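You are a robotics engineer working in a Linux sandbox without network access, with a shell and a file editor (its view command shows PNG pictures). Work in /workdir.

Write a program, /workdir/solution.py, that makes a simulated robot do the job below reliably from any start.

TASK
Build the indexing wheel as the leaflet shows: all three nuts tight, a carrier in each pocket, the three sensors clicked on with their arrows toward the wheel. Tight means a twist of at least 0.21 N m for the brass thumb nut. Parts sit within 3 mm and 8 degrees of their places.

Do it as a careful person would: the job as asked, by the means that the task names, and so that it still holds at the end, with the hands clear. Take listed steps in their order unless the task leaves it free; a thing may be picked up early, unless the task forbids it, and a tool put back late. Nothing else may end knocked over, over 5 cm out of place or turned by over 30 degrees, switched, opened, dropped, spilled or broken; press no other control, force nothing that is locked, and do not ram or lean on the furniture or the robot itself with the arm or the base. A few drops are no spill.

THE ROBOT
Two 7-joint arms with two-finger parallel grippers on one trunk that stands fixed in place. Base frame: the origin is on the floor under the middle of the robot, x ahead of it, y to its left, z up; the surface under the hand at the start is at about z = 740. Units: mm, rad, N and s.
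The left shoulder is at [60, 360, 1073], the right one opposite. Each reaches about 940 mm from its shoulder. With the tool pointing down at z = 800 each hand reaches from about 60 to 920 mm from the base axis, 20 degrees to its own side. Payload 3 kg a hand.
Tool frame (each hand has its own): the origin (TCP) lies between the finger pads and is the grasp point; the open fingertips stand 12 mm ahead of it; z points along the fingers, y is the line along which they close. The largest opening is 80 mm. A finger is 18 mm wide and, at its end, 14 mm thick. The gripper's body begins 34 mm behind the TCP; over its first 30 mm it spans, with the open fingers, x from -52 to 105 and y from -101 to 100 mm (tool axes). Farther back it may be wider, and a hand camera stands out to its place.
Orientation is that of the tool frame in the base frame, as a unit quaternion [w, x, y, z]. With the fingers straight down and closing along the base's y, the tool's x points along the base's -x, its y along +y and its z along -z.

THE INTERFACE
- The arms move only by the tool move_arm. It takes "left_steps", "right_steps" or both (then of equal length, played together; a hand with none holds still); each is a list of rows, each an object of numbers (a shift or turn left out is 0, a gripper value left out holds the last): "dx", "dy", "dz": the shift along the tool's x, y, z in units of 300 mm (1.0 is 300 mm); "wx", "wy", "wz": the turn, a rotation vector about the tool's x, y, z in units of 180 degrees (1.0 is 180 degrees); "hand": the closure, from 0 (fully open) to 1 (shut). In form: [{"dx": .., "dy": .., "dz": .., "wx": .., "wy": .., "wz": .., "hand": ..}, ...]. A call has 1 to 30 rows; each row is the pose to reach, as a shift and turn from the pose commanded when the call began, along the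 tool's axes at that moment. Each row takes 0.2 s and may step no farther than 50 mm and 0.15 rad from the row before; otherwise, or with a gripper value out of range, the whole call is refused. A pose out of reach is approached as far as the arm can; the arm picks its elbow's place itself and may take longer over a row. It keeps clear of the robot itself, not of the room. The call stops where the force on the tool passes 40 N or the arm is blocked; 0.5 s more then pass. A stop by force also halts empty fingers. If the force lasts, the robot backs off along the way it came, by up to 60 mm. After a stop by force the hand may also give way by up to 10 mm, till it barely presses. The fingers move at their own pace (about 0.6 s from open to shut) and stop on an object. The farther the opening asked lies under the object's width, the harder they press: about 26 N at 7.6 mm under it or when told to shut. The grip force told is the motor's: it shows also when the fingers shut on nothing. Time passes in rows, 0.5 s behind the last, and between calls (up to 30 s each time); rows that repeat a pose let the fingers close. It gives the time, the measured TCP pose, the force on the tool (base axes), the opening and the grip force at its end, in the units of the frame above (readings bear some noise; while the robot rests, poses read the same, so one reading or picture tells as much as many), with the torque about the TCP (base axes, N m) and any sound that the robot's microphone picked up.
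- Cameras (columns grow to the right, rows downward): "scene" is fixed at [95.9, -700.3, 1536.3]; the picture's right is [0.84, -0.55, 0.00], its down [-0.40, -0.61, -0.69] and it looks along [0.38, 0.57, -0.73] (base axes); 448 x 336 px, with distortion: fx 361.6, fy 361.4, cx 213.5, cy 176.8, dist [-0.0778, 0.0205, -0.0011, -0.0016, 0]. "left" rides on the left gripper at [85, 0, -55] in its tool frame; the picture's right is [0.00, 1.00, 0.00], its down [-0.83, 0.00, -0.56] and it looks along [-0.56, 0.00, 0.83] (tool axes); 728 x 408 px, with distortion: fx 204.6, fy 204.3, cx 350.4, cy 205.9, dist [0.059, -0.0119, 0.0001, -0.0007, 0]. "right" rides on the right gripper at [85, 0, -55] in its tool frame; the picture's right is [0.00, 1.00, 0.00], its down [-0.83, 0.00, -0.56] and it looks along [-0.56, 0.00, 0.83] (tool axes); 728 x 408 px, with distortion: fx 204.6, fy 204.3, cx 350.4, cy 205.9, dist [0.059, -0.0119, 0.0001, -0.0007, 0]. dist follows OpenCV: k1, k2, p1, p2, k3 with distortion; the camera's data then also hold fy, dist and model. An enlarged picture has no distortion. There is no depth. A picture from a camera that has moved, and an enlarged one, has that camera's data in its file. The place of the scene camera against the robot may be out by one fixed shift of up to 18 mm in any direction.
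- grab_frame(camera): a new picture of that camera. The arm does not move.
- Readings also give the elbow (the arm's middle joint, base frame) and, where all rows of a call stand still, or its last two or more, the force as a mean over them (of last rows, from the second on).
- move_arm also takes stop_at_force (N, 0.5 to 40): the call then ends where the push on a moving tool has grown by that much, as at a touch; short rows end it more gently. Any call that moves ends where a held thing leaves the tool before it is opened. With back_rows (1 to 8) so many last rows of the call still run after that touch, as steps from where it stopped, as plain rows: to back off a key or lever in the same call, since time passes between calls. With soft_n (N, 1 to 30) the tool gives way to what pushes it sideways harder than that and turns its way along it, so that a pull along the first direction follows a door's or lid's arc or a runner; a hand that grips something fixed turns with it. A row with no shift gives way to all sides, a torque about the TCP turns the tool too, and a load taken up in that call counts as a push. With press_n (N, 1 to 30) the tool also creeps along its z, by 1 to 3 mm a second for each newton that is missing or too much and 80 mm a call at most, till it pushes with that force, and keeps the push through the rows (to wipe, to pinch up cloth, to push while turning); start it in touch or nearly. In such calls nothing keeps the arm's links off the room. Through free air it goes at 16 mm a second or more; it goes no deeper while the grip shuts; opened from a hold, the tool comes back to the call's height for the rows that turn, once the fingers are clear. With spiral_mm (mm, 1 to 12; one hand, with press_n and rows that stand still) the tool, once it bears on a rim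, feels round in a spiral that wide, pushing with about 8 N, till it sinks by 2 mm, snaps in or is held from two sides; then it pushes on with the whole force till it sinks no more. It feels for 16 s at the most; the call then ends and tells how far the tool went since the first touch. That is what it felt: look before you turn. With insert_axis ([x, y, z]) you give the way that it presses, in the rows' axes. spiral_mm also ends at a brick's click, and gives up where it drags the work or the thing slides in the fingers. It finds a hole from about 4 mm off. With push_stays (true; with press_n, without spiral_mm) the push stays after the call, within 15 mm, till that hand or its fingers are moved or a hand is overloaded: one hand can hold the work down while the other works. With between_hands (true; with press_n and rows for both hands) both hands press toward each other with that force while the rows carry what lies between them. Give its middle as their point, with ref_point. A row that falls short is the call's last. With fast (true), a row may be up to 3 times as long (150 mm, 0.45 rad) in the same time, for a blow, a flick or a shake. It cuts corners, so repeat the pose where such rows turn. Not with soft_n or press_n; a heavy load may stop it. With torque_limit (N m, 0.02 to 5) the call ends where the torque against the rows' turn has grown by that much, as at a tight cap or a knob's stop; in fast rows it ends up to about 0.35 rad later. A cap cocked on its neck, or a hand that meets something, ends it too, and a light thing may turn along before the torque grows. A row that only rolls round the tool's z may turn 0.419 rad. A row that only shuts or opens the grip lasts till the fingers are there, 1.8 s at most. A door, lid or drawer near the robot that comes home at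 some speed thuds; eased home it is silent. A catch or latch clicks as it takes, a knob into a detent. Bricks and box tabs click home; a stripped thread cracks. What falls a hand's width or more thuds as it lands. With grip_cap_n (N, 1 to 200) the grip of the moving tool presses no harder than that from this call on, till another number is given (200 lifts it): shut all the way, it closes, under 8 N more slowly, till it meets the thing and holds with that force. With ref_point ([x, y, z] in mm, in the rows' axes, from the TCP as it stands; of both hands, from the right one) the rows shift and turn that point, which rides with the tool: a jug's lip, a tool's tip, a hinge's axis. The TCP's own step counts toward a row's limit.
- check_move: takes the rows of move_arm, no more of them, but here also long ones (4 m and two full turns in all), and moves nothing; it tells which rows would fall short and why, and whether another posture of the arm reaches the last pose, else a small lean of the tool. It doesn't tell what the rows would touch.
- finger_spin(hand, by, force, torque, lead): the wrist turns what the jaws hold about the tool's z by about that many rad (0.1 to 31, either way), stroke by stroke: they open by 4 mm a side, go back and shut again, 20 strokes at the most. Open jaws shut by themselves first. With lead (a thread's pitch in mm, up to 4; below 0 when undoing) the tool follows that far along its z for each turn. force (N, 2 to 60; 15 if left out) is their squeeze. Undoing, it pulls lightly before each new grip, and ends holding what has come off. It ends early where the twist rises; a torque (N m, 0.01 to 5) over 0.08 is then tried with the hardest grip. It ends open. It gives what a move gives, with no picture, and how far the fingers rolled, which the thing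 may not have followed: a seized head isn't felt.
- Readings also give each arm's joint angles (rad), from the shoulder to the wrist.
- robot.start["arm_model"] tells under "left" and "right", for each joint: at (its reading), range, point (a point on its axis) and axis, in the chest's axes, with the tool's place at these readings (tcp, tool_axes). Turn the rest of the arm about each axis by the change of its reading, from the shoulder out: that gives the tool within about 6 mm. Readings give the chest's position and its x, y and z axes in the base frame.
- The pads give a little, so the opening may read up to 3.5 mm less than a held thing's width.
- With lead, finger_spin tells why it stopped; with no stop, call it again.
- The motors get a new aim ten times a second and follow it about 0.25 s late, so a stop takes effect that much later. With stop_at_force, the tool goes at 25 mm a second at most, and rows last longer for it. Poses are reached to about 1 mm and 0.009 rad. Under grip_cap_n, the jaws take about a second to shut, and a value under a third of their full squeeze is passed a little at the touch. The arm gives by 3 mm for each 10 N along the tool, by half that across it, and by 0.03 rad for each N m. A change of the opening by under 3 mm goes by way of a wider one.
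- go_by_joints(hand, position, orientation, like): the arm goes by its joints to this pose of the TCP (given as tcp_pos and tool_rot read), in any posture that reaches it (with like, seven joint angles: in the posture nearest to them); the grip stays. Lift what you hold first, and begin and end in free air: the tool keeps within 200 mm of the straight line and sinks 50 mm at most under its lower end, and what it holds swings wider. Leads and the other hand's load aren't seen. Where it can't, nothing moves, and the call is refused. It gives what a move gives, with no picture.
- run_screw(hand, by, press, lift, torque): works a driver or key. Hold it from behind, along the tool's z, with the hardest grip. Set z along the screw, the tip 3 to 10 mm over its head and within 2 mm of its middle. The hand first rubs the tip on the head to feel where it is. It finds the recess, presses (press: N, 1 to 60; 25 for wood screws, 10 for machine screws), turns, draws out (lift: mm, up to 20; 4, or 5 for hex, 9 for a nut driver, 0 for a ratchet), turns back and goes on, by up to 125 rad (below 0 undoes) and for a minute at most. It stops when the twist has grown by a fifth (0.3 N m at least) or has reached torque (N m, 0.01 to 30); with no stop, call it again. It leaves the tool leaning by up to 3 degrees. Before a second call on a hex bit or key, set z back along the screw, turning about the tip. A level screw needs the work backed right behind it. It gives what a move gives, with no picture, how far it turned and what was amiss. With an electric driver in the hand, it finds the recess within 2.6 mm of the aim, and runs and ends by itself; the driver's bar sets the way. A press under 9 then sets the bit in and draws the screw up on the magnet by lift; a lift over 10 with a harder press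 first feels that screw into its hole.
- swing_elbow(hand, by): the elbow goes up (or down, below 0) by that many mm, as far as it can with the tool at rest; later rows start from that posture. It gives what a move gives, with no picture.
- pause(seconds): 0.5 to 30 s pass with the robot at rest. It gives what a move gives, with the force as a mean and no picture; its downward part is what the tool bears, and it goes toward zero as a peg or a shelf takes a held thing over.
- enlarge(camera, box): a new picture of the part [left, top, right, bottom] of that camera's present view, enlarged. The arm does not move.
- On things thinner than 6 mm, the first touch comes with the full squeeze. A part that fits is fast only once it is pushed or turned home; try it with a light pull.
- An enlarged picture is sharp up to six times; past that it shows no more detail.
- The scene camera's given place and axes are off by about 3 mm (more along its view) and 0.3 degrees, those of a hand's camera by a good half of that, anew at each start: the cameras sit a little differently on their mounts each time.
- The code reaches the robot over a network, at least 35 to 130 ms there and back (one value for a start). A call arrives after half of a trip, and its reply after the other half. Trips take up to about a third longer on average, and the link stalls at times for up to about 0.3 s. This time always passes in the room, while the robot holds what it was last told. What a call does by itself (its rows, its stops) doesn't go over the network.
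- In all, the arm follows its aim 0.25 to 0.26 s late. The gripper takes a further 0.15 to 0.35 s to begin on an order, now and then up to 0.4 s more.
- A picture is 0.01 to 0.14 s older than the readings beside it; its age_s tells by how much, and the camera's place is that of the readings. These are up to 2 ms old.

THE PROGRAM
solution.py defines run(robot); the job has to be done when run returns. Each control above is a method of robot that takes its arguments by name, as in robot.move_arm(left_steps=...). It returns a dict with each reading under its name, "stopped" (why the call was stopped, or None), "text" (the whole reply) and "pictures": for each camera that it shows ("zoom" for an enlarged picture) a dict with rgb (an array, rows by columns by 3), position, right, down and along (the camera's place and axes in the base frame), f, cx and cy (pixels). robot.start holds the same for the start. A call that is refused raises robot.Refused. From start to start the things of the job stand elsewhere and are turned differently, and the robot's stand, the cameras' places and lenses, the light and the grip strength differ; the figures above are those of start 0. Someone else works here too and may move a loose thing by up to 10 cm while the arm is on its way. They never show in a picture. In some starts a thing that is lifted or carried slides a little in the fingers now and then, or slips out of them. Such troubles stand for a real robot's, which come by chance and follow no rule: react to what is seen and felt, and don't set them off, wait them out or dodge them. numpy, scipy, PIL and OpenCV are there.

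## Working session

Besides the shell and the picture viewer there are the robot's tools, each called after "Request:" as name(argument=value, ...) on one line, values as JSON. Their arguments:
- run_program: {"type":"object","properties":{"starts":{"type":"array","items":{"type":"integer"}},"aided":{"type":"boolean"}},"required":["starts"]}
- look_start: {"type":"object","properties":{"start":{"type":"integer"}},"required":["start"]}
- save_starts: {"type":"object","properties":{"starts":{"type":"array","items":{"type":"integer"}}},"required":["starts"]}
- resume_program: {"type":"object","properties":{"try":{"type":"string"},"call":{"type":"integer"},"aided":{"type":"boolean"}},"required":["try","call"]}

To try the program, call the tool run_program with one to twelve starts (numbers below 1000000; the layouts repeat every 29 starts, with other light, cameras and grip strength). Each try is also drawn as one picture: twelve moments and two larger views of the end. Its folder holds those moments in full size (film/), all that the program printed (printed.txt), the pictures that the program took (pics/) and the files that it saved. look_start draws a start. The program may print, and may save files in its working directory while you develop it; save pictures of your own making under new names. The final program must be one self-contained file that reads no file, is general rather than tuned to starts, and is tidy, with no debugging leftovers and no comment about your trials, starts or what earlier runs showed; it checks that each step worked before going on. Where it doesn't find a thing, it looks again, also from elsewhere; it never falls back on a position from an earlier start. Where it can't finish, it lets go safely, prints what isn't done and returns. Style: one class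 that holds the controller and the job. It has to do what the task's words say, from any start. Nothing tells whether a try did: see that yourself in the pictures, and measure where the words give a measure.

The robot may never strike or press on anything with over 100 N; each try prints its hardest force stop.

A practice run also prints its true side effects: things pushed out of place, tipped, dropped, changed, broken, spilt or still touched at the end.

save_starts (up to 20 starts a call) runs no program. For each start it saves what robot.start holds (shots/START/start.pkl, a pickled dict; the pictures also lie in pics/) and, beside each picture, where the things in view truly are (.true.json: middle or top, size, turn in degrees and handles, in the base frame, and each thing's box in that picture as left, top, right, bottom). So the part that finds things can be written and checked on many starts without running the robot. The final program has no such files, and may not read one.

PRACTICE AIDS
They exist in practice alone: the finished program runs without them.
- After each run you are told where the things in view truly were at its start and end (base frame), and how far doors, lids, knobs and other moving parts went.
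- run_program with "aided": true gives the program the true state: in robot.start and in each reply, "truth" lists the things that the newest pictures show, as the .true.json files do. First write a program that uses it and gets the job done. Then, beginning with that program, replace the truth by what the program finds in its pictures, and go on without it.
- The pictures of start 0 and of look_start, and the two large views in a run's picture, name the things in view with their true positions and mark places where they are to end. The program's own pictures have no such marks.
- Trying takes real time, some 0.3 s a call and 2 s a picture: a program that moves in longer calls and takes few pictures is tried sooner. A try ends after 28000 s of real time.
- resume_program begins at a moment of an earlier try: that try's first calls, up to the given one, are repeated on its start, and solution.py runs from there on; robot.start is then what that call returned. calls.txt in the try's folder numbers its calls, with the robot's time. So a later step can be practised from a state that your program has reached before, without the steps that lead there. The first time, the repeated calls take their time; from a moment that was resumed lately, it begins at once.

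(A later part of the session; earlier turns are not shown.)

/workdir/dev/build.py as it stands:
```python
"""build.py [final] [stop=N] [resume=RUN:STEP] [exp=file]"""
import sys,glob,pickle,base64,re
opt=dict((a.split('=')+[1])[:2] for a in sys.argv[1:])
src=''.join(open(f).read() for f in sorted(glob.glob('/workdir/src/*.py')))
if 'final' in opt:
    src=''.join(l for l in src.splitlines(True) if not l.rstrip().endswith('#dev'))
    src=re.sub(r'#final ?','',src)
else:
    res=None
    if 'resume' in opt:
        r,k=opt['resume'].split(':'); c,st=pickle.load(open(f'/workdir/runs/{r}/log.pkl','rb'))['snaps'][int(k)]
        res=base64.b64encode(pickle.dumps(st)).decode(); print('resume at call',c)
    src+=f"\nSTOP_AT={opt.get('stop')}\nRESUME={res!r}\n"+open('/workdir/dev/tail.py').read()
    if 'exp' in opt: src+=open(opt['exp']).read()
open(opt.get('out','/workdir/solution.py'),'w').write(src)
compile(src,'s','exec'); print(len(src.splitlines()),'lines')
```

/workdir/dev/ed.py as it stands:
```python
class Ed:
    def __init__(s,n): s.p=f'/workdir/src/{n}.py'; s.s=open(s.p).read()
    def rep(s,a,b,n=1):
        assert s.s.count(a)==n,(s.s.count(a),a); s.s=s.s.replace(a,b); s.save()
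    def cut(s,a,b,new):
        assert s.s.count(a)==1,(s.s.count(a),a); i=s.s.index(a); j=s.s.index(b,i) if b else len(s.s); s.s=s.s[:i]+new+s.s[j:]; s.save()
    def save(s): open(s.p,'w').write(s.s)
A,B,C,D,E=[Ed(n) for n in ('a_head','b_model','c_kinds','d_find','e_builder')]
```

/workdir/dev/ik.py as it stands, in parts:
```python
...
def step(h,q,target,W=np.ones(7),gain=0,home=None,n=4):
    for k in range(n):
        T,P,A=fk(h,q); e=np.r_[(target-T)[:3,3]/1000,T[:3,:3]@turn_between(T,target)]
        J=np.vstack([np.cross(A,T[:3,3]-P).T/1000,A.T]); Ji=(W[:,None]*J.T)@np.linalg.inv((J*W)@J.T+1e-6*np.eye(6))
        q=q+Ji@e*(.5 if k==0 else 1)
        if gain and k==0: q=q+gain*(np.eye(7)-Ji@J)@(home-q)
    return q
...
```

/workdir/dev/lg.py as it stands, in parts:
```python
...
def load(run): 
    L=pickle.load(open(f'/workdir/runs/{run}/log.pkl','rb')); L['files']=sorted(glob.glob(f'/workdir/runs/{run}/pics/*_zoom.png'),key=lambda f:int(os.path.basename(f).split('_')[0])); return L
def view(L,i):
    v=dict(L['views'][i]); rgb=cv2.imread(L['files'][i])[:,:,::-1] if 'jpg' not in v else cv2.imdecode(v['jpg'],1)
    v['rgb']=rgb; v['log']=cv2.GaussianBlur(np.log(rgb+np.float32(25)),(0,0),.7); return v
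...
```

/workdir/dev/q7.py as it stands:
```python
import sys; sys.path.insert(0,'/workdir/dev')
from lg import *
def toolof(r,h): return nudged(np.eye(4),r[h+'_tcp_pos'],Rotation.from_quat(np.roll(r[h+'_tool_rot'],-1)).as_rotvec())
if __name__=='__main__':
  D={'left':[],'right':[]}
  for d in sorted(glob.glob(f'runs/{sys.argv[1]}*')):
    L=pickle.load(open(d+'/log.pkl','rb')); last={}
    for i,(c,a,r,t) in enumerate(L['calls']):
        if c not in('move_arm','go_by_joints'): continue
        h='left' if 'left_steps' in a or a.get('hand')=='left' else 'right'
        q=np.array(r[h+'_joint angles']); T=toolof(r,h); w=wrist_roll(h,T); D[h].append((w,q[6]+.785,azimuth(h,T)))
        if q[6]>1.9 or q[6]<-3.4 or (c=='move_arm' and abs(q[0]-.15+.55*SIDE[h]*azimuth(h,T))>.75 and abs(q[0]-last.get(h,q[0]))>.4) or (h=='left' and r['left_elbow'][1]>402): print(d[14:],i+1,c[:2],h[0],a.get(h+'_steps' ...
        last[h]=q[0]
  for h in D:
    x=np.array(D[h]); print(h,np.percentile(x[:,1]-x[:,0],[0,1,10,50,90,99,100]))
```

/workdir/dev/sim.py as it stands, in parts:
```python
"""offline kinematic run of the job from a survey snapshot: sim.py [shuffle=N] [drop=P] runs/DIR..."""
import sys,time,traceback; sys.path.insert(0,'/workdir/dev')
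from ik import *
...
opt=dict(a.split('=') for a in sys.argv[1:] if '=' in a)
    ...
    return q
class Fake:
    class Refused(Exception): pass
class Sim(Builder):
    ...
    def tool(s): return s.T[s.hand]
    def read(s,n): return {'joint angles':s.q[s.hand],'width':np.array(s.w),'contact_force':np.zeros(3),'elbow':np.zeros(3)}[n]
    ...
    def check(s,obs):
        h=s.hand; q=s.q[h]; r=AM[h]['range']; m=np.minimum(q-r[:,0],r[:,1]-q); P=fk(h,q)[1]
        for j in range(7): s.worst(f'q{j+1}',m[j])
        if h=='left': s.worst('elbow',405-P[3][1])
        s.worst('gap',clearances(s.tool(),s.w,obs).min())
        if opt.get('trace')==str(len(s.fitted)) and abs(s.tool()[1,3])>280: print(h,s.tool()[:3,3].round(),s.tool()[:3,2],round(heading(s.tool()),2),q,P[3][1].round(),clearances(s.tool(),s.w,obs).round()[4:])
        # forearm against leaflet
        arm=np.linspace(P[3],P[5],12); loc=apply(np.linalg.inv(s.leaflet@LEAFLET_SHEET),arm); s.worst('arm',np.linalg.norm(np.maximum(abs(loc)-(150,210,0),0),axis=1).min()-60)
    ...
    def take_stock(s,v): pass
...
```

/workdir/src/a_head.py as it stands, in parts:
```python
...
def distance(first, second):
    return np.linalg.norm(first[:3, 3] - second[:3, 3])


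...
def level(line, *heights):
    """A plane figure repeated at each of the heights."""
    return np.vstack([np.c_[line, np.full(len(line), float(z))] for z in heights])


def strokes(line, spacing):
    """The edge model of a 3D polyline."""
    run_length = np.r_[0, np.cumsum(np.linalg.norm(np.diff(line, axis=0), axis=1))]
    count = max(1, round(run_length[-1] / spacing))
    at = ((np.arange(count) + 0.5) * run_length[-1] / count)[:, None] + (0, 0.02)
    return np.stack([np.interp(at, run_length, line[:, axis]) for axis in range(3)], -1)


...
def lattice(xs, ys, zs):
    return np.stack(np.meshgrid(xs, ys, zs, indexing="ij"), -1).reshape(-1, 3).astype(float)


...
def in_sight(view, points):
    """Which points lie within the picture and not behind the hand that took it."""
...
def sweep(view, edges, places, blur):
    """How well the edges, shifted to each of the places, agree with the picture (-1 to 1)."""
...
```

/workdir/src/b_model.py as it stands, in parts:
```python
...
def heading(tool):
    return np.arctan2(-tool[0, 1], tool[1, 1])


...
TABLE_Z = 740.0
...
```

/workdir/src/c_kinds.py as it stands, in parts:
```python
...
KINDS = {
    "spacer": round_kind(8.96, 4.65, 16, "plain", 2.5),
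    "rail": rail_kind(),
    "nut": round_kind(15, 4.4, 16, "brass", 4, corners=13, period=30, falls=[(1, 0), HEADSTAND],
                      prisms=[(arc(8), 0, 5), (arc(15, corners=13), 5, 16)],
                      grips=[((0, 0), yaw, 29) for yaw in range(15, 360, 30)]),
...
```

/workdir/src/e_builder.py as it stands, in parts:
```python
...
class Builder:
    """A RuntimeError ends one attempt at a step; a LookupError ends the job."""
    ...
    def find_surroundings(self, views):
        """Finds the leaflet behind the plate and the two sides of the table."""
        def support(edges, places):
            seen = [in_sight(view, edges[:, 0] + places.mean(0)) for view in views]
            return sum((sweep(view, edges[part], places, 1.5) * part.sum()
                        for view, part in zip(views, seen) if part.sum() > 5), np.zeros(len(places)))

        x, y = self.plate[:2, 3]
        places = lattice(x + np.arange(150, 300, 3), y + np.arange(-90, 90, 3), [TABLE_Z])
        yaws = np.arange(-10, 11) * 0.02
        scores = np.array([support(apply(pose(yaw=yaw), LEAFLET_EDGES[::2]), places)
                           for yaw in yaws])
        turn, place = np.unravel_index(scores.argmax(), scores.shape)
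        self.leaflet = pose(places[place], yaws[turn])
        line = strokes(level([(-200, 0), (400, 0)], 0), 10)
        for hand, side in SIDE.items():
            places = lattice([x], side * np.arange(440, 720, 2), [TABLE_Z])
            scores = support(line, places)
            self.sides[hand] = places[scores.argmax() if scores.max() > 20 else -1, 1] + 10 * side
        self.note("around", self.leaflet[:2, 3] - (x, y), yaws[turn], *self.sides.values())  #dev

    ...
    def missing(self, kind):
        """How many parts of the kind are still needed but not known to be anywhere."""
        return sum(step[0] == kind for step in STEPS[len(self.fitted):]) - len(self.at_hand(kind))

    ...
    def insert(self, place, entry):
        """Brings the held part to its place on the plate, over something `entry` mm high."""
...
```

```bash
cd /workdir && python3 - <<'EOF'
import sys; sys.path.insert(0,'dev')
from lg import *
L=load('018_start26')
for i in range(316,329):
    c,a,r,t=L['calls'][i]
    if 'left_elbow' in r: print(i+1,c,r['left_tcp_pos'],np.array(r['left_joint angles']),r['left_elbow'],r['left_contact_force'],r['stopped'])
for d in sorted(glob.glob('runs/018*')):
    L=load(d[5:]); S=L['snaps'][0][1]; x=S['plate'][0,3]; views=[view(L,i) for i in (0,7,8,9,10,11,18,19,20,21,22)]
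    line = strokes(level([(-200, 0), (400, 0)], 0), 10)
    places=lattice([x],np.arange(520,560,2),[TABLE_Z])
    seen = [in_sight(v, line[:, 0] + (x,580,740)) for v in views]
    print(d[9:],S['sides']['left'],sum(sweep(v, line[p], places, 1.5) * p.sum() for v,p in zip(views, seen) if p.sum() > 5).round().astype(int))
EOF
```

```text
317 go_by_joints [328.0, 299.0, 886.1] [ 0.37 -0.37 -0.18  2.99 -0.1   0.7   1.82] [27.0, 388.7, 1397.0] [0.7, 0.4, 0.7] None
318 move_arm [328.7, 480.5, 885.2] [-0.   -0.38 -0.51  2.98 -0.32  0.62  1.32] [11.7, 398.4, 1392.9] [0.9, -0.9, 0.8] None
319 move_arm [330.7, 480.4, 810.9] [ 0.15 -0.01 -0.58  2.98 -0.03  0.24  1.12] [136.5, 393.9, 1389.9] [1.1, -0.5, -0.4] None
320 pause [330.6, 480.5, 810.9] [ 0.15 -0.01 -0.58  2.98 -0.03  0.24  1.13] [133.0, 393.1, 1388.4] [-1.0, -0.3, 0.2] None
322 move_arm [328.5, 481.7, 757.2] [-0.46  0.3   0.23  2.92  0.77 -0.1   0.55] [219.1, 419.1, 1350.2] [0.1, -0.2, -0.7] None
323 move_arm [328.5, 481.4, 757.3] [-0.46  0.3   0.23  2.92  0.77 -0.1   0.55] [219.1, 419.1, 1350.2] [0.1, -0.7, -0.4] None
324 pause [328.5, 481.4, 757.3] [-0.46  0.3   0.23  2.92  0.77 -0.1   0.55] [219.1, 419.1, 1350.2] [-0.2, -0.3, 0.0] None
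326 move_arm [472.5, 75.7, 889.8] [ 0.79  0.17 -0.18  2.4   0.05  0.58  0.16] [164.0, 277.3, 1368.6] [-0.3, -0.7, 0.1] None
327 move_arm [499.5, 19.6, 892.0] [ 0.82  0.29 -0.16  2.2   0.06  0.65 -0.16] [183.6, 246.2, 1353.1] [0.2, -0.2, -0.2] None
328 pause [499.5, 19.9, 892.0] [ 0.82  0.29 -0.16  2.2   0.06  0.65 -0.16] [183.6, 246.2, 1353.1] [-0.6, 0.3, -1.0] None
start10 552.0 [ 38  46  77 141 160 136  65  70 112 145 159 164 156 118  62  26  12   5   2   1]
start11 550.0 [ 50  61  97 143 148 115  75  93 124 145 153 150 124  70  23   6   2   1   1   1]
start12 538.0 [ 42  48  83 134 147 113  69  84 117 133 141 138 114  64  24   6   2   1   0   0]
start13 552.0 [ 42  50  69 125 152 140  77  90 113 140 151 157 147 106  41  10   3   2   1   1]
start2 552.0 [ 35  43  59 104 129 115  71  67  85 120 137 143 135 106  54  15   5   2   1   0]
start20 552.0 [ 35  46  81 137 150 118  66  79 111 135 149 154 139  87  31   8   2   1   0   1]
start26 538.0 [ 53  57  81 138 159 134  82  94 125 144 146 139 120  74  24   5   1   1   1   1]
start3 552.0 [ 33  36  52 116 155 137  81  63  92 130 147 158 156 127  75  35  16   7   3   2]
start6 538.0 [ 52  58  81 135 152 129  90  85 118 145 153 149 128  80  30   7   2   1   1   1]
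start7 552.0 [ 41  54  95 152 163 139  74  98 138 158 167 169 156 107  43  14   6   3   2   1]
start8 552.0 [ 36  44  75 135 157 131  68  90 122 146 158 162 152 116  61  24   9   4   2   1]
start9 552.0 [ 33  40  63 121 157 150  91  69  95 131 151 160 159 134  78  33  16   9   4   2]
```

```bash
cd /workdir && cat > /tmp/e.py <<'EOF'
import sys; sys.path.insert(0,'/workdir/dev')
from ed import *
E.rep('''            self.sides[hand] = places[scores.argmax() if scores.max() > 20 else -1, 1] + 10 * side
''','''            nearest = np.argmax(scores > 0.8 * scores.max()) if scores.max() > 20 else -1
            self.sides[hand] = places[nearest, 1] + 14 * side
''')
EOF
python3 /tmp/e.py; timeout 550 python3 dev/sim.py v=1 drop=0.35 runs/018_start{2,3,7} > /tmp/o1 & timeout 550 python3 dev/sim.py v=1 drop=0.35 runs/018_start{11,12,13} > /tmp/o2; wait; cat /tmp/o1 /tmp/o2 | sed -E 's/ +/ /g; s/(EXAMINE [a-z]+) \[[^]]*\] ([0-9]).*/\1 \2/' | awk '/EXAMINE/{printf " x%s",$NF; next}{printf "\n%s",$0}'
```

```text
018_start2 0 20 10s rows 2546 calls 460 gbj 22
 #7 TROUBLE drop nut [314. 269.] [-1. 0. 0.] [451.93 5. 889.7 ] x4
 #7 SHIFT nut 6.66 right lean -0.00 -0.00 [427.75 333.28 754.61] 0.00 x4
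 #7 SHIFT nut 11.97 left lean 0.78 -0.52 [435.95 329.73 743.95] 0.99 x4
 #8 SHIFT ring 4.60 left lean 0.15 0.15 [435. 329.89 740. ] 1.00
018_start3 0 20 14s rows 2801 calls 492 gbj 24
 #8 TROUBLE drop ring [326. 16.] [-1. 0. 0.] [500.07 34.95 887.7 ] x4
 #8 SHIFT ring 6.33 right lean -0.00 -0.00 [ 430. -309.93 756.83] 0.00 x4
 #8 SHIFT ring 19.34 right lean 0.78 -0.52 [ 455.6 -190.05 748.03] 0.99
 #11 TROUBLE drop collar [558. 297.] [-1. 0. 0.] [500.07 34.95 887.2 ] x4
 #11 SHIFT collar 4.07 left lean -0.00 -0.00 [431.14 331.02 753.86] 0.00 x4
 #11 SHIFT collar 11.00 left lean 0.78 -0.52 [435.48 329.94 747.67] 0.99
018_start7 0 20 22s rows 4310 calls 682 gbj 30
 #0 TROUBLE drop spacer [487. 215.] [-1. 0. 0.] [485.32 22.15 888.2 ] x4
 #0 SHIFT spacer 4.60 left lean -0.00 -0.00 [487.45 307.32 748.83] 0.00 x4
 #0 SHIFT spacer 12.98 left lean -0.52 0.78 [495.96 310.02 747.06] 0.99
 #6 TROUBLE drop nut [281. 357.] [-1. 0. 0.] [498.31 5.07 889.7 ] x3
 #6 SHIFT nut 11.76 right lean -0.00 -0.00 [427.62 313.04 754.61] 0.00 x4
 #6 SHIFT nut 11.21 left lean 0.78 -0.52 [435.95 309.82 743.95] 0.99 x4
 #15 TROUBLE drop carrier [ 459. -192.] [-1. 0. -0.] [508.48 7.48 920.2 ] x4
 #15 SHIFT carrier 3.72 right lean -0.00 -0.00 [ 413.03 -276.33 760.18] -0.09 x4
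 #15 SHIFT carrier 11.00 right lean -0.52 0.78 [ 439.72 -228.74 743.98] 0.98 x4
 #16 TROUBLE drop carrier [ 635. -193.] [-0. 0. -1.] [514.39 15.23 920.2 ] x4
 #16 SHIFT carrier 11.47 right lean 0.30 0.30 [ 435. -230.04 786. ] -1.00 x4
 #16 SHIFT carrier 11.05 right lean 0.78 -0.52 [ 457.29 -225.35 761.43] -0.12 x4
 #16 SHIFT carrier 9.17 left lean -0.00 -0.00 [ 412.69 -234.99 760.26] -0.09 x4
 #16 SHIFT carrier 18.61 right lean -0.52 0.78 [ 439.79 -229.02 743.99] 0.98 x4
018_start11 0 20 22s rows 3910 calls 628 gbj 29
 #1 TROUBLE drop spacer [ 387. -263.] [-1. 0. 0.] [489.85 8.98 888.2 ] x4
 #1 SHIFT spacer 5.25 left lean -0.00 -0.00 [487.18 248.29 748.83] 0.00 x4
 #1 SHIFT spacer 18.34 left lean -0.52 0.78 [455.92 269.67 747.06] 0.99
 #7 TROUBLE drop nut [320. 6.] [-1. 0. 0.] [504.69 34.24 889.7 ] x4
 #7 SHIFT nut 3.97 left lean -0.00 -0.00 [427. 249.95 754.61] 0.00 x4
 #7 SHIFT nut 13.32 left lean 0.78 -0.52 [455.93 230.22 746.95] 0.99 x4
 #15 TROUBLE drop carrier [ 553. -438.] [-1. 0. -0.] [508.37 7.49 920.2 ] x4
 #15 SHIFT carrier 4.19 right lean -0.00 -0.00 [ 433.75 -218.42 760.18] -0.09 x4
 #15 SHIFT carrier 14.23 right lean -0.52 0.78 [ 459.86 -209.4 749.98] 0.98 x4
 #19 TROUBLE drop scanner [ 296. -179.] [ 0. -1. 0.] [485.13 18.54 901.7 ] x4
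 #19 SHIFT scanner 3.98 right lean -0.00 -0.00 [ 419.94 -355.44 759.9 ] 0.00 x3
 #19 SHIFT scanner 11.73 right lean 0.78 -0.52 [ 436.92 -349.84 742.4 ] 0.99 x3
018_start12 0 20 33s rows 5998 calls 875 gbj 53
 #6 TROUBLE drop nut [437. 284.] [-1. 0. 0.] [595.61 34.2 889.7 ] x4
 #6 SHIFT nut 4.49 left lean -0.00 -0.00 [588.07 365.9 754.61] 0.00 x4
 #6 SHIFT nut 14.57 left lean -0.52 0.78 [595.96 389.88 743.95] 0.99 x4
 #11 TROUBLE drop collar [392. 290.] [-1. 0. 0.] [600.13 34.9 887.2 ] x4
 #11 SHIFT collar 3.57 left lean -0.00 -0.00 [431.04 330.43 753.86] 0.00 x4
 #11 SHIFT collar 10.21 left lean 0.78 -0.52 [435.48 329.83 747.67] 0.99
 #12 TROUBLE drop nut [ 497. -203.] [-0. 0. -1.] [596.26 5.41 889.7 ] x4
 #12 SHIFT nut 4.34 right lean -0.00 -0.00 [ 635. -290.1 756. ] -1.00 x4
 #12 SHIFT nut 14.04 right lean 0.78 -0.52 [ 682.94 -310.19 756.63] -0.12 x4
 #12 SHIFT nut 5.69 right lean -0.00 -0.00 [ 587. -269.93 754.81] 0.00 x4
 #12 SHIFT nut 12.76 right lean 0.78 -0.52 [ 675.96 -310.12 743.96] 0.99 x4
 #13 TROUBLE drop carrier [ 466. -462.] [-1. 0. -0.] [587.45 11.89 920.2 ] x4
 #13 SHIFT carrier 15.35 right lean -0.52 0.78 [ 639.82 -270.97 749.98] 0.98 x4
 #14 TROUBLE drop carrier [ 515. -313.] [-0. 0. -1.] [606.89 6.5 920.2 ] x4
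 #14 SHIFT carrier 3.56 right lean -0.00 -0.00 [ 455. -230.1 786. ] -1.00 x4
 #14 SHIFT carrier 11.93 right lean 0.78 -0.52 [ 557.78 -349.54 761.39] -0.12 x4
 #14 SHIFT carrier 5.06 right lean -0.00 -0.00 [ 512.17 -350.98 760.22] -0.09 x4
 #14 SHIFT carrier 15.92 right lean -0.52 0.78 [ 539.9 -349.96 749.98] 0.98 x4
 #15 TROUBLE drop carrier [ 577. -391.] [-0. 0. -1.] [608.43 7.4 920.2 ] x4
 #15 SHIFT carrier 12.90 right lean 0.78 -0.52 [ 677.78 -350.18 761.39] -0.12 x4
 #15 SHIFT carrier 5.86 right lean -0.00 -0.00 [ 592.15 -350.3 760.22] -0.09 x4
 #15 SHIFT carrier 11.60 right lean 0.78 -0.52 [ 659.9 -350.1 743.98] 0.98 x4
 #18 SHIFT sensor 4.52 right lean -0.00 -0.00 [ 635. -350.1 740. ] 1.00 x4
018_start13 0 20 25s rows 5671 calls 838 gbj 147
 ! q1 -1.79 0 l ['search', 'examine', 'travel'] [447.0, 161.0, 886.0]
 ! q2 -1.17 0 l ['pick', 'pick', 'grip'] [349.0, 86.0, 754.0]
 ! q3 -7.45 0 l ['set_down', 'set_down', 'travel'] [500.0, 20.0, 892.0]
 ! q5 -20.83 1 l ['insert', 'lower', 'feel'] [454.0, -46.0, 799.0]
 ! q6 -2.38 0 l ['search', 'look_around', 'travel'] [436.0, 290.0, 1030.0]
 ! q7 -9.19 0 l ['search', 'examine', 'travel', 'settle_elbow'] [420.0, 232.0, 886.0]
 ! elbow -215.57 2 l ['reach', 'reach', 'use', 'park'] [470.0, 1033.0, 1018.0]
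 #0 TROUBLE drop spacer [390. 161.] [-1. 0. 0.] [485.27 22.11 888.2 ] x4
 #0 SHIFT spacer 10.61 left lean 0.30 0.30 [427.34 292.21 748.83] 0.00 x4
 #0 SHIFT spacer 11.32 left lean 0.78 -0.52 [435.96 289.89 747.06] 0.99
 #6 TROUBLE drop nut [ 559. -287.] [-0. 0. -1.] [498.25 5.02 889.7 ] x4
 #6 SHIFT nut 11.97 right lean -0.52 0.78 [ 582.92 -349.53 756.63] -0.12 x4
 #6 SHIFT nut 5.12 right lean -0.00 -0.00 [ 567.15 -348.55 754.81] 0.00 x4
 #6 SHIFT nut 16.80 right lean -0.52 0.78 [ 575.96 -350.03 743.96] 0.99 x4
 #11 TROUBLE drop collar [458. 204.] [-1. 0. 0.] [500.14 34.91 887.2 ] x4
 #11 SHIFT collar 12.59 left lean -0.00 -0.00 [531.2 348.65 753.86] 0.00 x4
 #11 SHIFT collar 12.81 left lean 0.78 -0.52 [535.48 349.94 747.67] 0.99
 #12 SHIFT nut 5.79 left lean 0.30 0.30 [515. 329.91 740. ] 1.00 x4
 #16 TROUBLE drop carrier [ 441. -148.] [-1. 0. -0.] [514.34 15.17 920.2 ] x4
 #16 SHIFT carrier 8.77 right lean -0.00 -0.00 [ 413.98 -359.06 760.18] -0.09 x3
 #16 SHIFT carrier 12.22 right lean 0.78 -0.52 [ 439.86 -349.47 743.98] 0.98 x3
 #17 TROUBLE drop sensor [ 665. -176.] [-0. 0. -1.] [485.3 22.29 901.7 ] x4
 #17 SHIFT sensor 6.03 right lean -0.00 -0.00 [ 435. -350.09 772. ] -1.00 x3
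 #17 SHIFT sensor 11.85 right lean 0.78 -0.52 [ 450.79 -348.4 754.48] -0.12 x3
 #17 SHIFT sensor 9.23 right lean -0.00 -0.00 [ 419.12 -352.01 750.7 ] 0.00 x3
 #17 SHIFT sensor 20.87 right lean -0.52 0.78 [ 436.91 -349.85 741.29] 0.99 x3
 #19 TROUBLE drop scanner [ 489. -176.] [-1. 0. 0.] [501.54 4.98 901.7 ] x4
 #19 SHIFT scanner 4.14 right lean -0.00 -0.00 [ 420.05 -344.39 752.7 ] 0.00 x3
 #19 SHIFT scanner 11.63 right lean -0.52 0.78 [ 436.91 -349.8 741.53] 0.99 x3
```

```bash
cd /workdir && sed -i 's/ and abs(s.tool()\[1,3\])>280: print(h,/: print([f.name for f in traceback.extract_stack()[-5:-1]],h,/' dev/sim.py && timeout 100 python3 dev/sim.py trace=0 drop=0.35 runs/018_start13 | sed -E 's/ +/ /g; s/\[inf.*//' | awk 'NR>30 && NR<120' | cut -c1-170 | sed -n '1~2p'
```

```text
['check_plate', 'travel', 'move', 'play'] left [346. 67. 888.] [ 0. -0. -1.] -0.24 [ 0.17 -0.07 0.64 2.7 0.08 0.5 0.5 ] 304.0 
['check_plate', 'travel', 'move', 'play'] left [416. 45. 888.] [ 0. -0. -1.] -0.19 [ 0.12 0.13 0.59 2.48 -0.14 0.56 0.63] 301.0 
['check_plate', 'travel', 'move', 'play'] left [485. 22. 888.] [ 0. -0. -1.] -0.15 [ 0.14 0.31 0.52 2.24 -0.25 0.65 0.7 ] 296.0 
['clear_hand', 'withdraw', 'move', 'play'] left [485. 22. 891.] [ 0. -0. -1.] -0.15 [ 0.14 0.3 0.53 2.24 -0.25 0.65 0.7 ] 296.0 
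['look_around', 'travel', 'move', 'play'] left [427. 41. 937.] [-0.1 0.01 -1. ] -0.1 [0.08 0.07 0.63 2.36 0.02 0.8 0.59] 305.0 
['look_around', 'travel', 'move', 'play'] left [369. 60. 984.] [-0.2 0.01 -0.98] -0.05 [ 0.09 -0.18 0.63 2.45 0.27 1.01 0.5 ] 311.0 
['look_around', 'travel', 'move', 'play'] left [ 311. 79. 1030.] [-0.29 0. -0.96] 0.0 [ 0.15 -0.41 0.57 2.5 0.41 1.26 0.47] 325.0 
['look_around', 'travel', 'settle_elbow', 'go_by_joints'] left [ 311. 78. 1033.] [-0.29 -0. -0.96] -0.0 [ 0.25 -0.39 0.47 2.51 0.38 1.25 0.5 ] 337.0 
['look_around', 'travel', 'settle_elbow', 'go_by_joints'] left [ 311. 78. 1035.] [-0.29 -0.01 -0.96] -0.0 [ 0.46 -0.37 0.28 2.51 0.31 1.22 0.56] 357.0 
['look_around', 'travel', 'settle_elbow', 'go_by_joints'] left [ 311. 79. 1030.] [-0.29 0. -0.96] 0.0 [ 0.66 -0.34 0.08 2.52 0.24 1.2 0.63] 373.0 
['examine', 'travel', 'move', 'play'] left [ 317. 77. 1025.] [-0.28 0.03 -0.96] -0.12 [ 0.67 -0.31 0.08 2.49 0.2 1.2 0.53] 366.0 
['examine', 'travel', 'move', 'play'] left [ 330. 73. 1016.] [-0.24 0.1 -0.96] -0.37 [ 0.69 -0.25 0.08 2.46 0.13 1.18 0.33] 355.0 
['examine', 'travel', 'move', 'play'] left [ 342. 69. 1006.] [-0.2 0.14 -0.97] -0.62 [ 0.71 -0.2 0.07 2.44 0.06 1.15 0.13] 345.0 
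['examine', 'travel', 'move', 'play'] left [355. 65. 996.] [-0.15 0.17 -0.97] -0.87 [ 0.73 -0.17 0.07 2.43 -0.01 1.11 -0.07] 337.0 
['examine', 'travel', 'move', 'play'] left [368. 61. 987.] [-0.09 0.18 -0.98] -1.12 [ 0.74 -0.13 0.06 2.42 -0.07 1.05 -0.28] 330.0 
['examine', 'travel', 'move', 'play'] left [380. 57. 977.] [-0.04 0.18 -0.98] -1.36 [ 0.74 -0.1 0.05 2.42 -0.12 0.98 -0.5 ] 324.0 
['examine', 'travel', 'move', 'play'] left [393. 53. 967.] [ 0.01 0.17 -0.99] -1.61 [ 0.75 -0.08 0.04 2.43 -0.15 0.91 -0.73] 318.0 
['examine', 'travel', 'move', 'play'] left [406. 49. 958.] [ 0.04 0.14 -0.99] -1.86 [ 0.75 -0.05 0.02 2.43 -0.18 0.83 -0.97] 313.0 
['examine', 'travel', 'move', 'play'] left [418. 45. 948.] [ 0.07 0.11 -0.99] -2.11 [ 0.74 -0.01 0.01 2.43 -0.18 0.76 -1.22] 306.0 
['examine', 'travel', 'move', 'play'] left [431. 41. 939.] [ 0.08 0.08 -0.99] -2.36 [ 0.73 0.03 -0. 2.42 -0.17 0.7 -1.49] 299.0 
['examine', 'travel', 'move', 'play'] left [443. 37. 929.] [ 0.08 0.05 -1. ] -2.6 [ 0.72 0.07 -0. 2.4 -0.14 0.65 -1.78] 292.0 
['examine', 'travel', 'move', 'play'] left [456. 34. 919.] [ 0.07 0.02 -1. ] -2.85 [ 0.69 0.12 0.01 2.37 -0.1 0.62 -2.07] 284.0 
['examine', 'travel', 'move', 'play'] left [469. 30. 910.] [ 0.05 0. -1. ] -3.1 [ 0.66 0.17 0.03 2.33 -0.07 0.61 -2.36] 277.0 
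['examine', 'travel', 'move', 'play'] left [481. 26. 900.] [ 0.03 -0.01 -1. ] 2.93 [ 0.62 0.22 0.06 2.28 -0.04 0.61 -2.64] 270.0 
['examine', 'travel', 'move', 'play'] left [494. 22. 891.] [ 0.01 -0. -1. ] 2.69 [ 0.57 0.27 0.09 2.23 -0.04 0.63 -2.9 ] 265.0 
['examine', 'travel', 'move', 'play'] left [481. 58. 886.] [-0. 0. -1.] 2.61 [ 0.53 0.21 0.09 2.34 -0.03 0.59 -3.03] 279.0 
['examine', 'travel', 'move', 'play'] left [444. 135. 886.] [-0. 0. -1.] 2.69 [ 0.48 0.04 0.05 2.58 -0. 0.52 -3.06] 312.0 
['examine', 'travel', 'move', 'play'] left [444. 135. 886.] [-0. 0. -1.] 2.69 [ 0.48 0.04 0.05 2.58 -0. 0.52 -3.06] 312.0 
['examine', 'travel', 'move', 'play'] left [455. 112. 886.] [-0. 0. -1.] 2.94 [ 0.5 0.09 0.06 2.51 -0.01 0.54 -2.78] 302.0 
['examine', 'travel', 'move', 'play'] left [466. 89. 886.] [-0. -0. -1.] -3.1 [ 0.54 0.14 0.05 2.44 -0.01 0.56 -2.5 ] 292.0 
['examine', 'travel', 'move', 'play'] left [478. 66. 886.] [-0. -0. -1.] -2.85 [ 0.58 0.19 0.03 2.36 -0.01 0.59 -2.23] 280.0 
['examine', 'travel', 'move', 'play'] left [489. 43. 886.] [-0. -0. -1.] -2.61 [ 0.62 0.25 0.01 2.28 -0.01 0.61 -1.97] 267.0 
['examine', 'travel', 'move', 'play'] left [500. 20. 886.] [-0. -0. -1.] -2.36 [ 0.67 0.3 -0.01 2.2 0.01 0.64 -1.71] 254.0 
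['examine', 'travel', 'settle_elbow', 'go_by_joints'] left [500. 20. 885.] [-0. 0. -1.] -2.36 [ 0.64 0.3 0.02 2.2 -0.01 0.64 -1.7 ] 256.0 
['examine', 'travel', 'settle_elbow', 'go_by_joints'] left [500. 20. 885.] [-0. 0. -1.] -2.36 [ 0.57 0.3 0.08 2.2 -0.04 0.64 -1.68] 261.0 
['examine', 'travel', 'settle_elbow', 'go_by_joints'] left [500. 20. 886.] [ 0. -0. -1.] -2.36 [ 0.51 0.3 0.15 2.2 -0.07 0.64 -1.65] 266.0 
['examine', 'travel', 'move', 'play'] left [468. 97. 886.] [-0. -0. -1.] -2.25 [ 0.45 0.14 0.12 2.45 -0.03 0.56 -1.66] 297.0 
['examine', 'travel', 'move', 'play'] left [436. 174. 886.] [-0. -0. -1.] -2.15 [ 0.39 -0.02 0.07 2.67 0. 0.5 -1.69] 326.0 
['examine', 'travel', 'move', 'play'] left [420. 213. 886.] [-0. -0. -1.] -2.09 [ 0.36 -0.1 0.03 2.76 0.01 0.48 -1.71] 340.0 
['examine', 'travel', 'move', 'play'] left [426. 197. 886.] [-0. -0. -1.] -1.97 [ 0.36 -0.07 0.06 2.72 0.01 0.49 -1.56] 334.0 
['examine', 'travel', 'move', 'play'] left [440. 165. 886.] [-0. -0. -1.] -1.73 [ 0.38 -0. 0.1 2.64 0. 0.5 -1.26] 323.0 
['examine', 'travel', 'move', 'play'] left [453. 133. 886.] [ 0. -0. -1.] -1.5 [ 0.41 0.06 0.11 2.55 -0.01 0.53 -0.96] 311.0 
['examine', 'travel', 'move', 'play'] left [467. 100. 886.] [ 0. -0. -1.] -1.26 [ 0.45 0.13 0.12 2.46 -0.03 0.55 -0.67] 298.0 
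['examine', 'travel', 'move', 'play'] left [480. 68. 886.] [ 0. -0. -1.] -1.02 [ 0.5 0.2 0.11 2.36 -0.04 0.59 -0.38] 284.0 
['examine', 'travel', 'move', 'play'] left [493. 36. 886.] [ 0. -0. -1.] -0.78 [ 0.56 0.27 0.08 2.25 -0.04 0.62 -0.11] 268.0 
```

```bash
cd /workdir && python3 - <<'EOF'
s=open('dev/sim.py').read()
i=s.index("        if opt.get('trace')"); j=s.index("        # forearm")
s=s[:i]+"""        if 'trace' in opt:
            HIST.append(' '.join(map(str,([f.name for f in traceback.extract_stack()[-5:-3]],h,s.tool()[:3,3].round(),s.tool()[:3,2],round(heading(s.tool()),2),q,P[3][1].round()))))
            if m.min()<-.1: print('\\n'.join(HIST[-int(opt['trace']):])); sys.exit()
"""+s[j:]
s=s.replace("class Fake","HIST=[]\nclass Fake")
open('dev/sim.py','w').write(s)
EOF
timeout 100 python3 dev/sim.py trace=16 drop=0.35 runs/018_start13 | sed -E 's/ +/ /g'
```

```text
['reach', 'reach'] left [388. 162. 777.] [ 0.25 -0.16 -0.96] 2.59 [ 0.32 0.38 0.28 2.86 0.28 -0.4 -3.41] 279.0
['reach', 'reach'] left [388. 162. 773.] [ 0.25 -0.16 -0.96] 2.59 [ 0.32 0.4 0.28 2.85 0.28 -0.41 -3.41] 277.0
['reach', 'reach'] left [388. 162. 769.] [ 0.25 -0.16 -0.96] 2.59 [ 0.32 0.42 0.28 2.84 0.28 -0.42 -3.41] 276.0
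['reach', 'reach'] left [388. 162. 765.] [ 0.25 -0.16 -0.96] 2.59 [ 0.32 0.43 0.27 2.84 0.27 -0.43 -3.41] 274.0
['reach', 'reach'] left [388. 162. 761.] [ 0.25 -0.16 -0.96] 2.59 [ 0.32 0.45 0.27 2.83 0.27 -0.45 -3.41] 273.0
['reach', 'reach'] left [388. 162. 760.] [ 0.25 -0.16 -0.96] 2.59 [ 0.32 0.46 0.27 2.83 0.27 -0.45 -3.41] 273.0
['reach', 'reach'] left [388. 162. 759.] [ 0.25 -0.16 -0.96] 2.59 [ 0.32 0.46 0.27 2.83 0.27 -0.45 -3.41] 272.0
['reach', 'reach'] left [388. 162. 759.] [ 0.25 -0.16 -0.96] 2.59 [ 0.32 0.46 0.27 2.83 0.27 -0.45 -3.41] 272.0
['reach', 'reach'] left [388. 162. 758.] [ 0.25 -0.16 -0.96] 2.59 [ 0.32 0.47 0.27 2.83 0.27 -0.45 -3.41] 272.0
['reach', 'reach'] left [388. 162. 757.] [ 0.25 -0.16 -0.96] 2.59 [ 0.32 0.47 0.27 2.83 0.27 -0.46 -3.41] 272.0
['reach', 'reach'] left [388. 162. 756.] [ 0.25 -0.16 -0.96] 2.59 [ 0.32 0.47 0.27 2.82 0.27 -0.46 -3.41] 271.0
['pick', 'pick'] left [388. 162. 756.] [ 0.25 -0.16 -0.96] 2.59 [ 0.32 0.47 0.27 2.82 0.27 -0.46 -3.41] 271.0
['set_down', 'travel'] left [388. 162. 790.] [ 0.25 -0.16 -0.96] 2.59 [ 0.31 0.32 0.29 2.87 0.28 -0.35 -3.4 ] 284.0
['set_down', 'travel'] left [388. 162. 824.] [ 0.25 -0.16 -0.96] 2.59 [ 0.29 0.16 0.32 2.91 0.28 -0.23 -3.38] 299.0
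['set_down', 'travel'] left [388. 162. 858.] [ 0.25 -0.16 -0.96] 2.59 [ 0.3 -0. 0.13 2.93 -0.44 -0.09 -2.83] 326.0
['set_down', 'travel'] left [388. 162. 892.] [ 0.25 -0.16 -0.96] 2.59 [ 4.46 0.39 -9.49 2.73 -8.65 -1.11 6.34] 403.0
```

```bash
cd /workdir && sed -i 's/1e-6\*np.eye(6)/2e-4*np.eye(6)/' dev/ik.py && cat > dev/s5.py <<'EOF'
import sys,time; sys.path.insert(0,'/workdir/dev')
from lg import *
Builder.note=lambda s,*a,**k:None
for d in sys.argv[1:]:
    L=load(d[5:]); S=L['snaps'][0][1]; b=Builder.__new__(Builder); vars(b).update(S); old=b.loose; b.loose=[]
    n=int([x for x in L['notes'] if ' stock ' in x][0].split()[1][1:]); t=time.time()
    b.take_stock([view(L,i+n-22) for i in (7,8,9,10,11,18,19,20,21,22)])
    print(d[5:],len(b.loose),[k for k in KINDS if b.missing(k)],max(min(distance(p,q) for k2,q in old if k2==k) for k,p in b.loose).round(2),round(time.time()-t),flush=True)
EOF
python3 dev/s5.py runs/018_start{2,3,6,7,8,9} > /tmp/o1 & python3 dev/s5.py runs/018_start{10,11,12,13,20,26} > /tmp/o2; wait; cat /tmp/o1 /tmp/o2; python3 dev/build.py; cp -r src src_023
```

```text
018_start2 20 [] 0.0 56
018_start3 20 [] 0.0 53
018_start6 20 [] 0.0 49
018_start7 20 [] 0.0 49
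018_start8 20 [] 0.0 49
018_start9 20 [] 0.0 57
018_start10 20 [] 0.0 83
018_start11 20 [] 0.0 63
018_start12 20 [] 0.0 93
018_start13 20 [] 0.0 55
018_start20 20 [] 0.0 39
018_start26 20 [] 0.0 35
1507 lines
```

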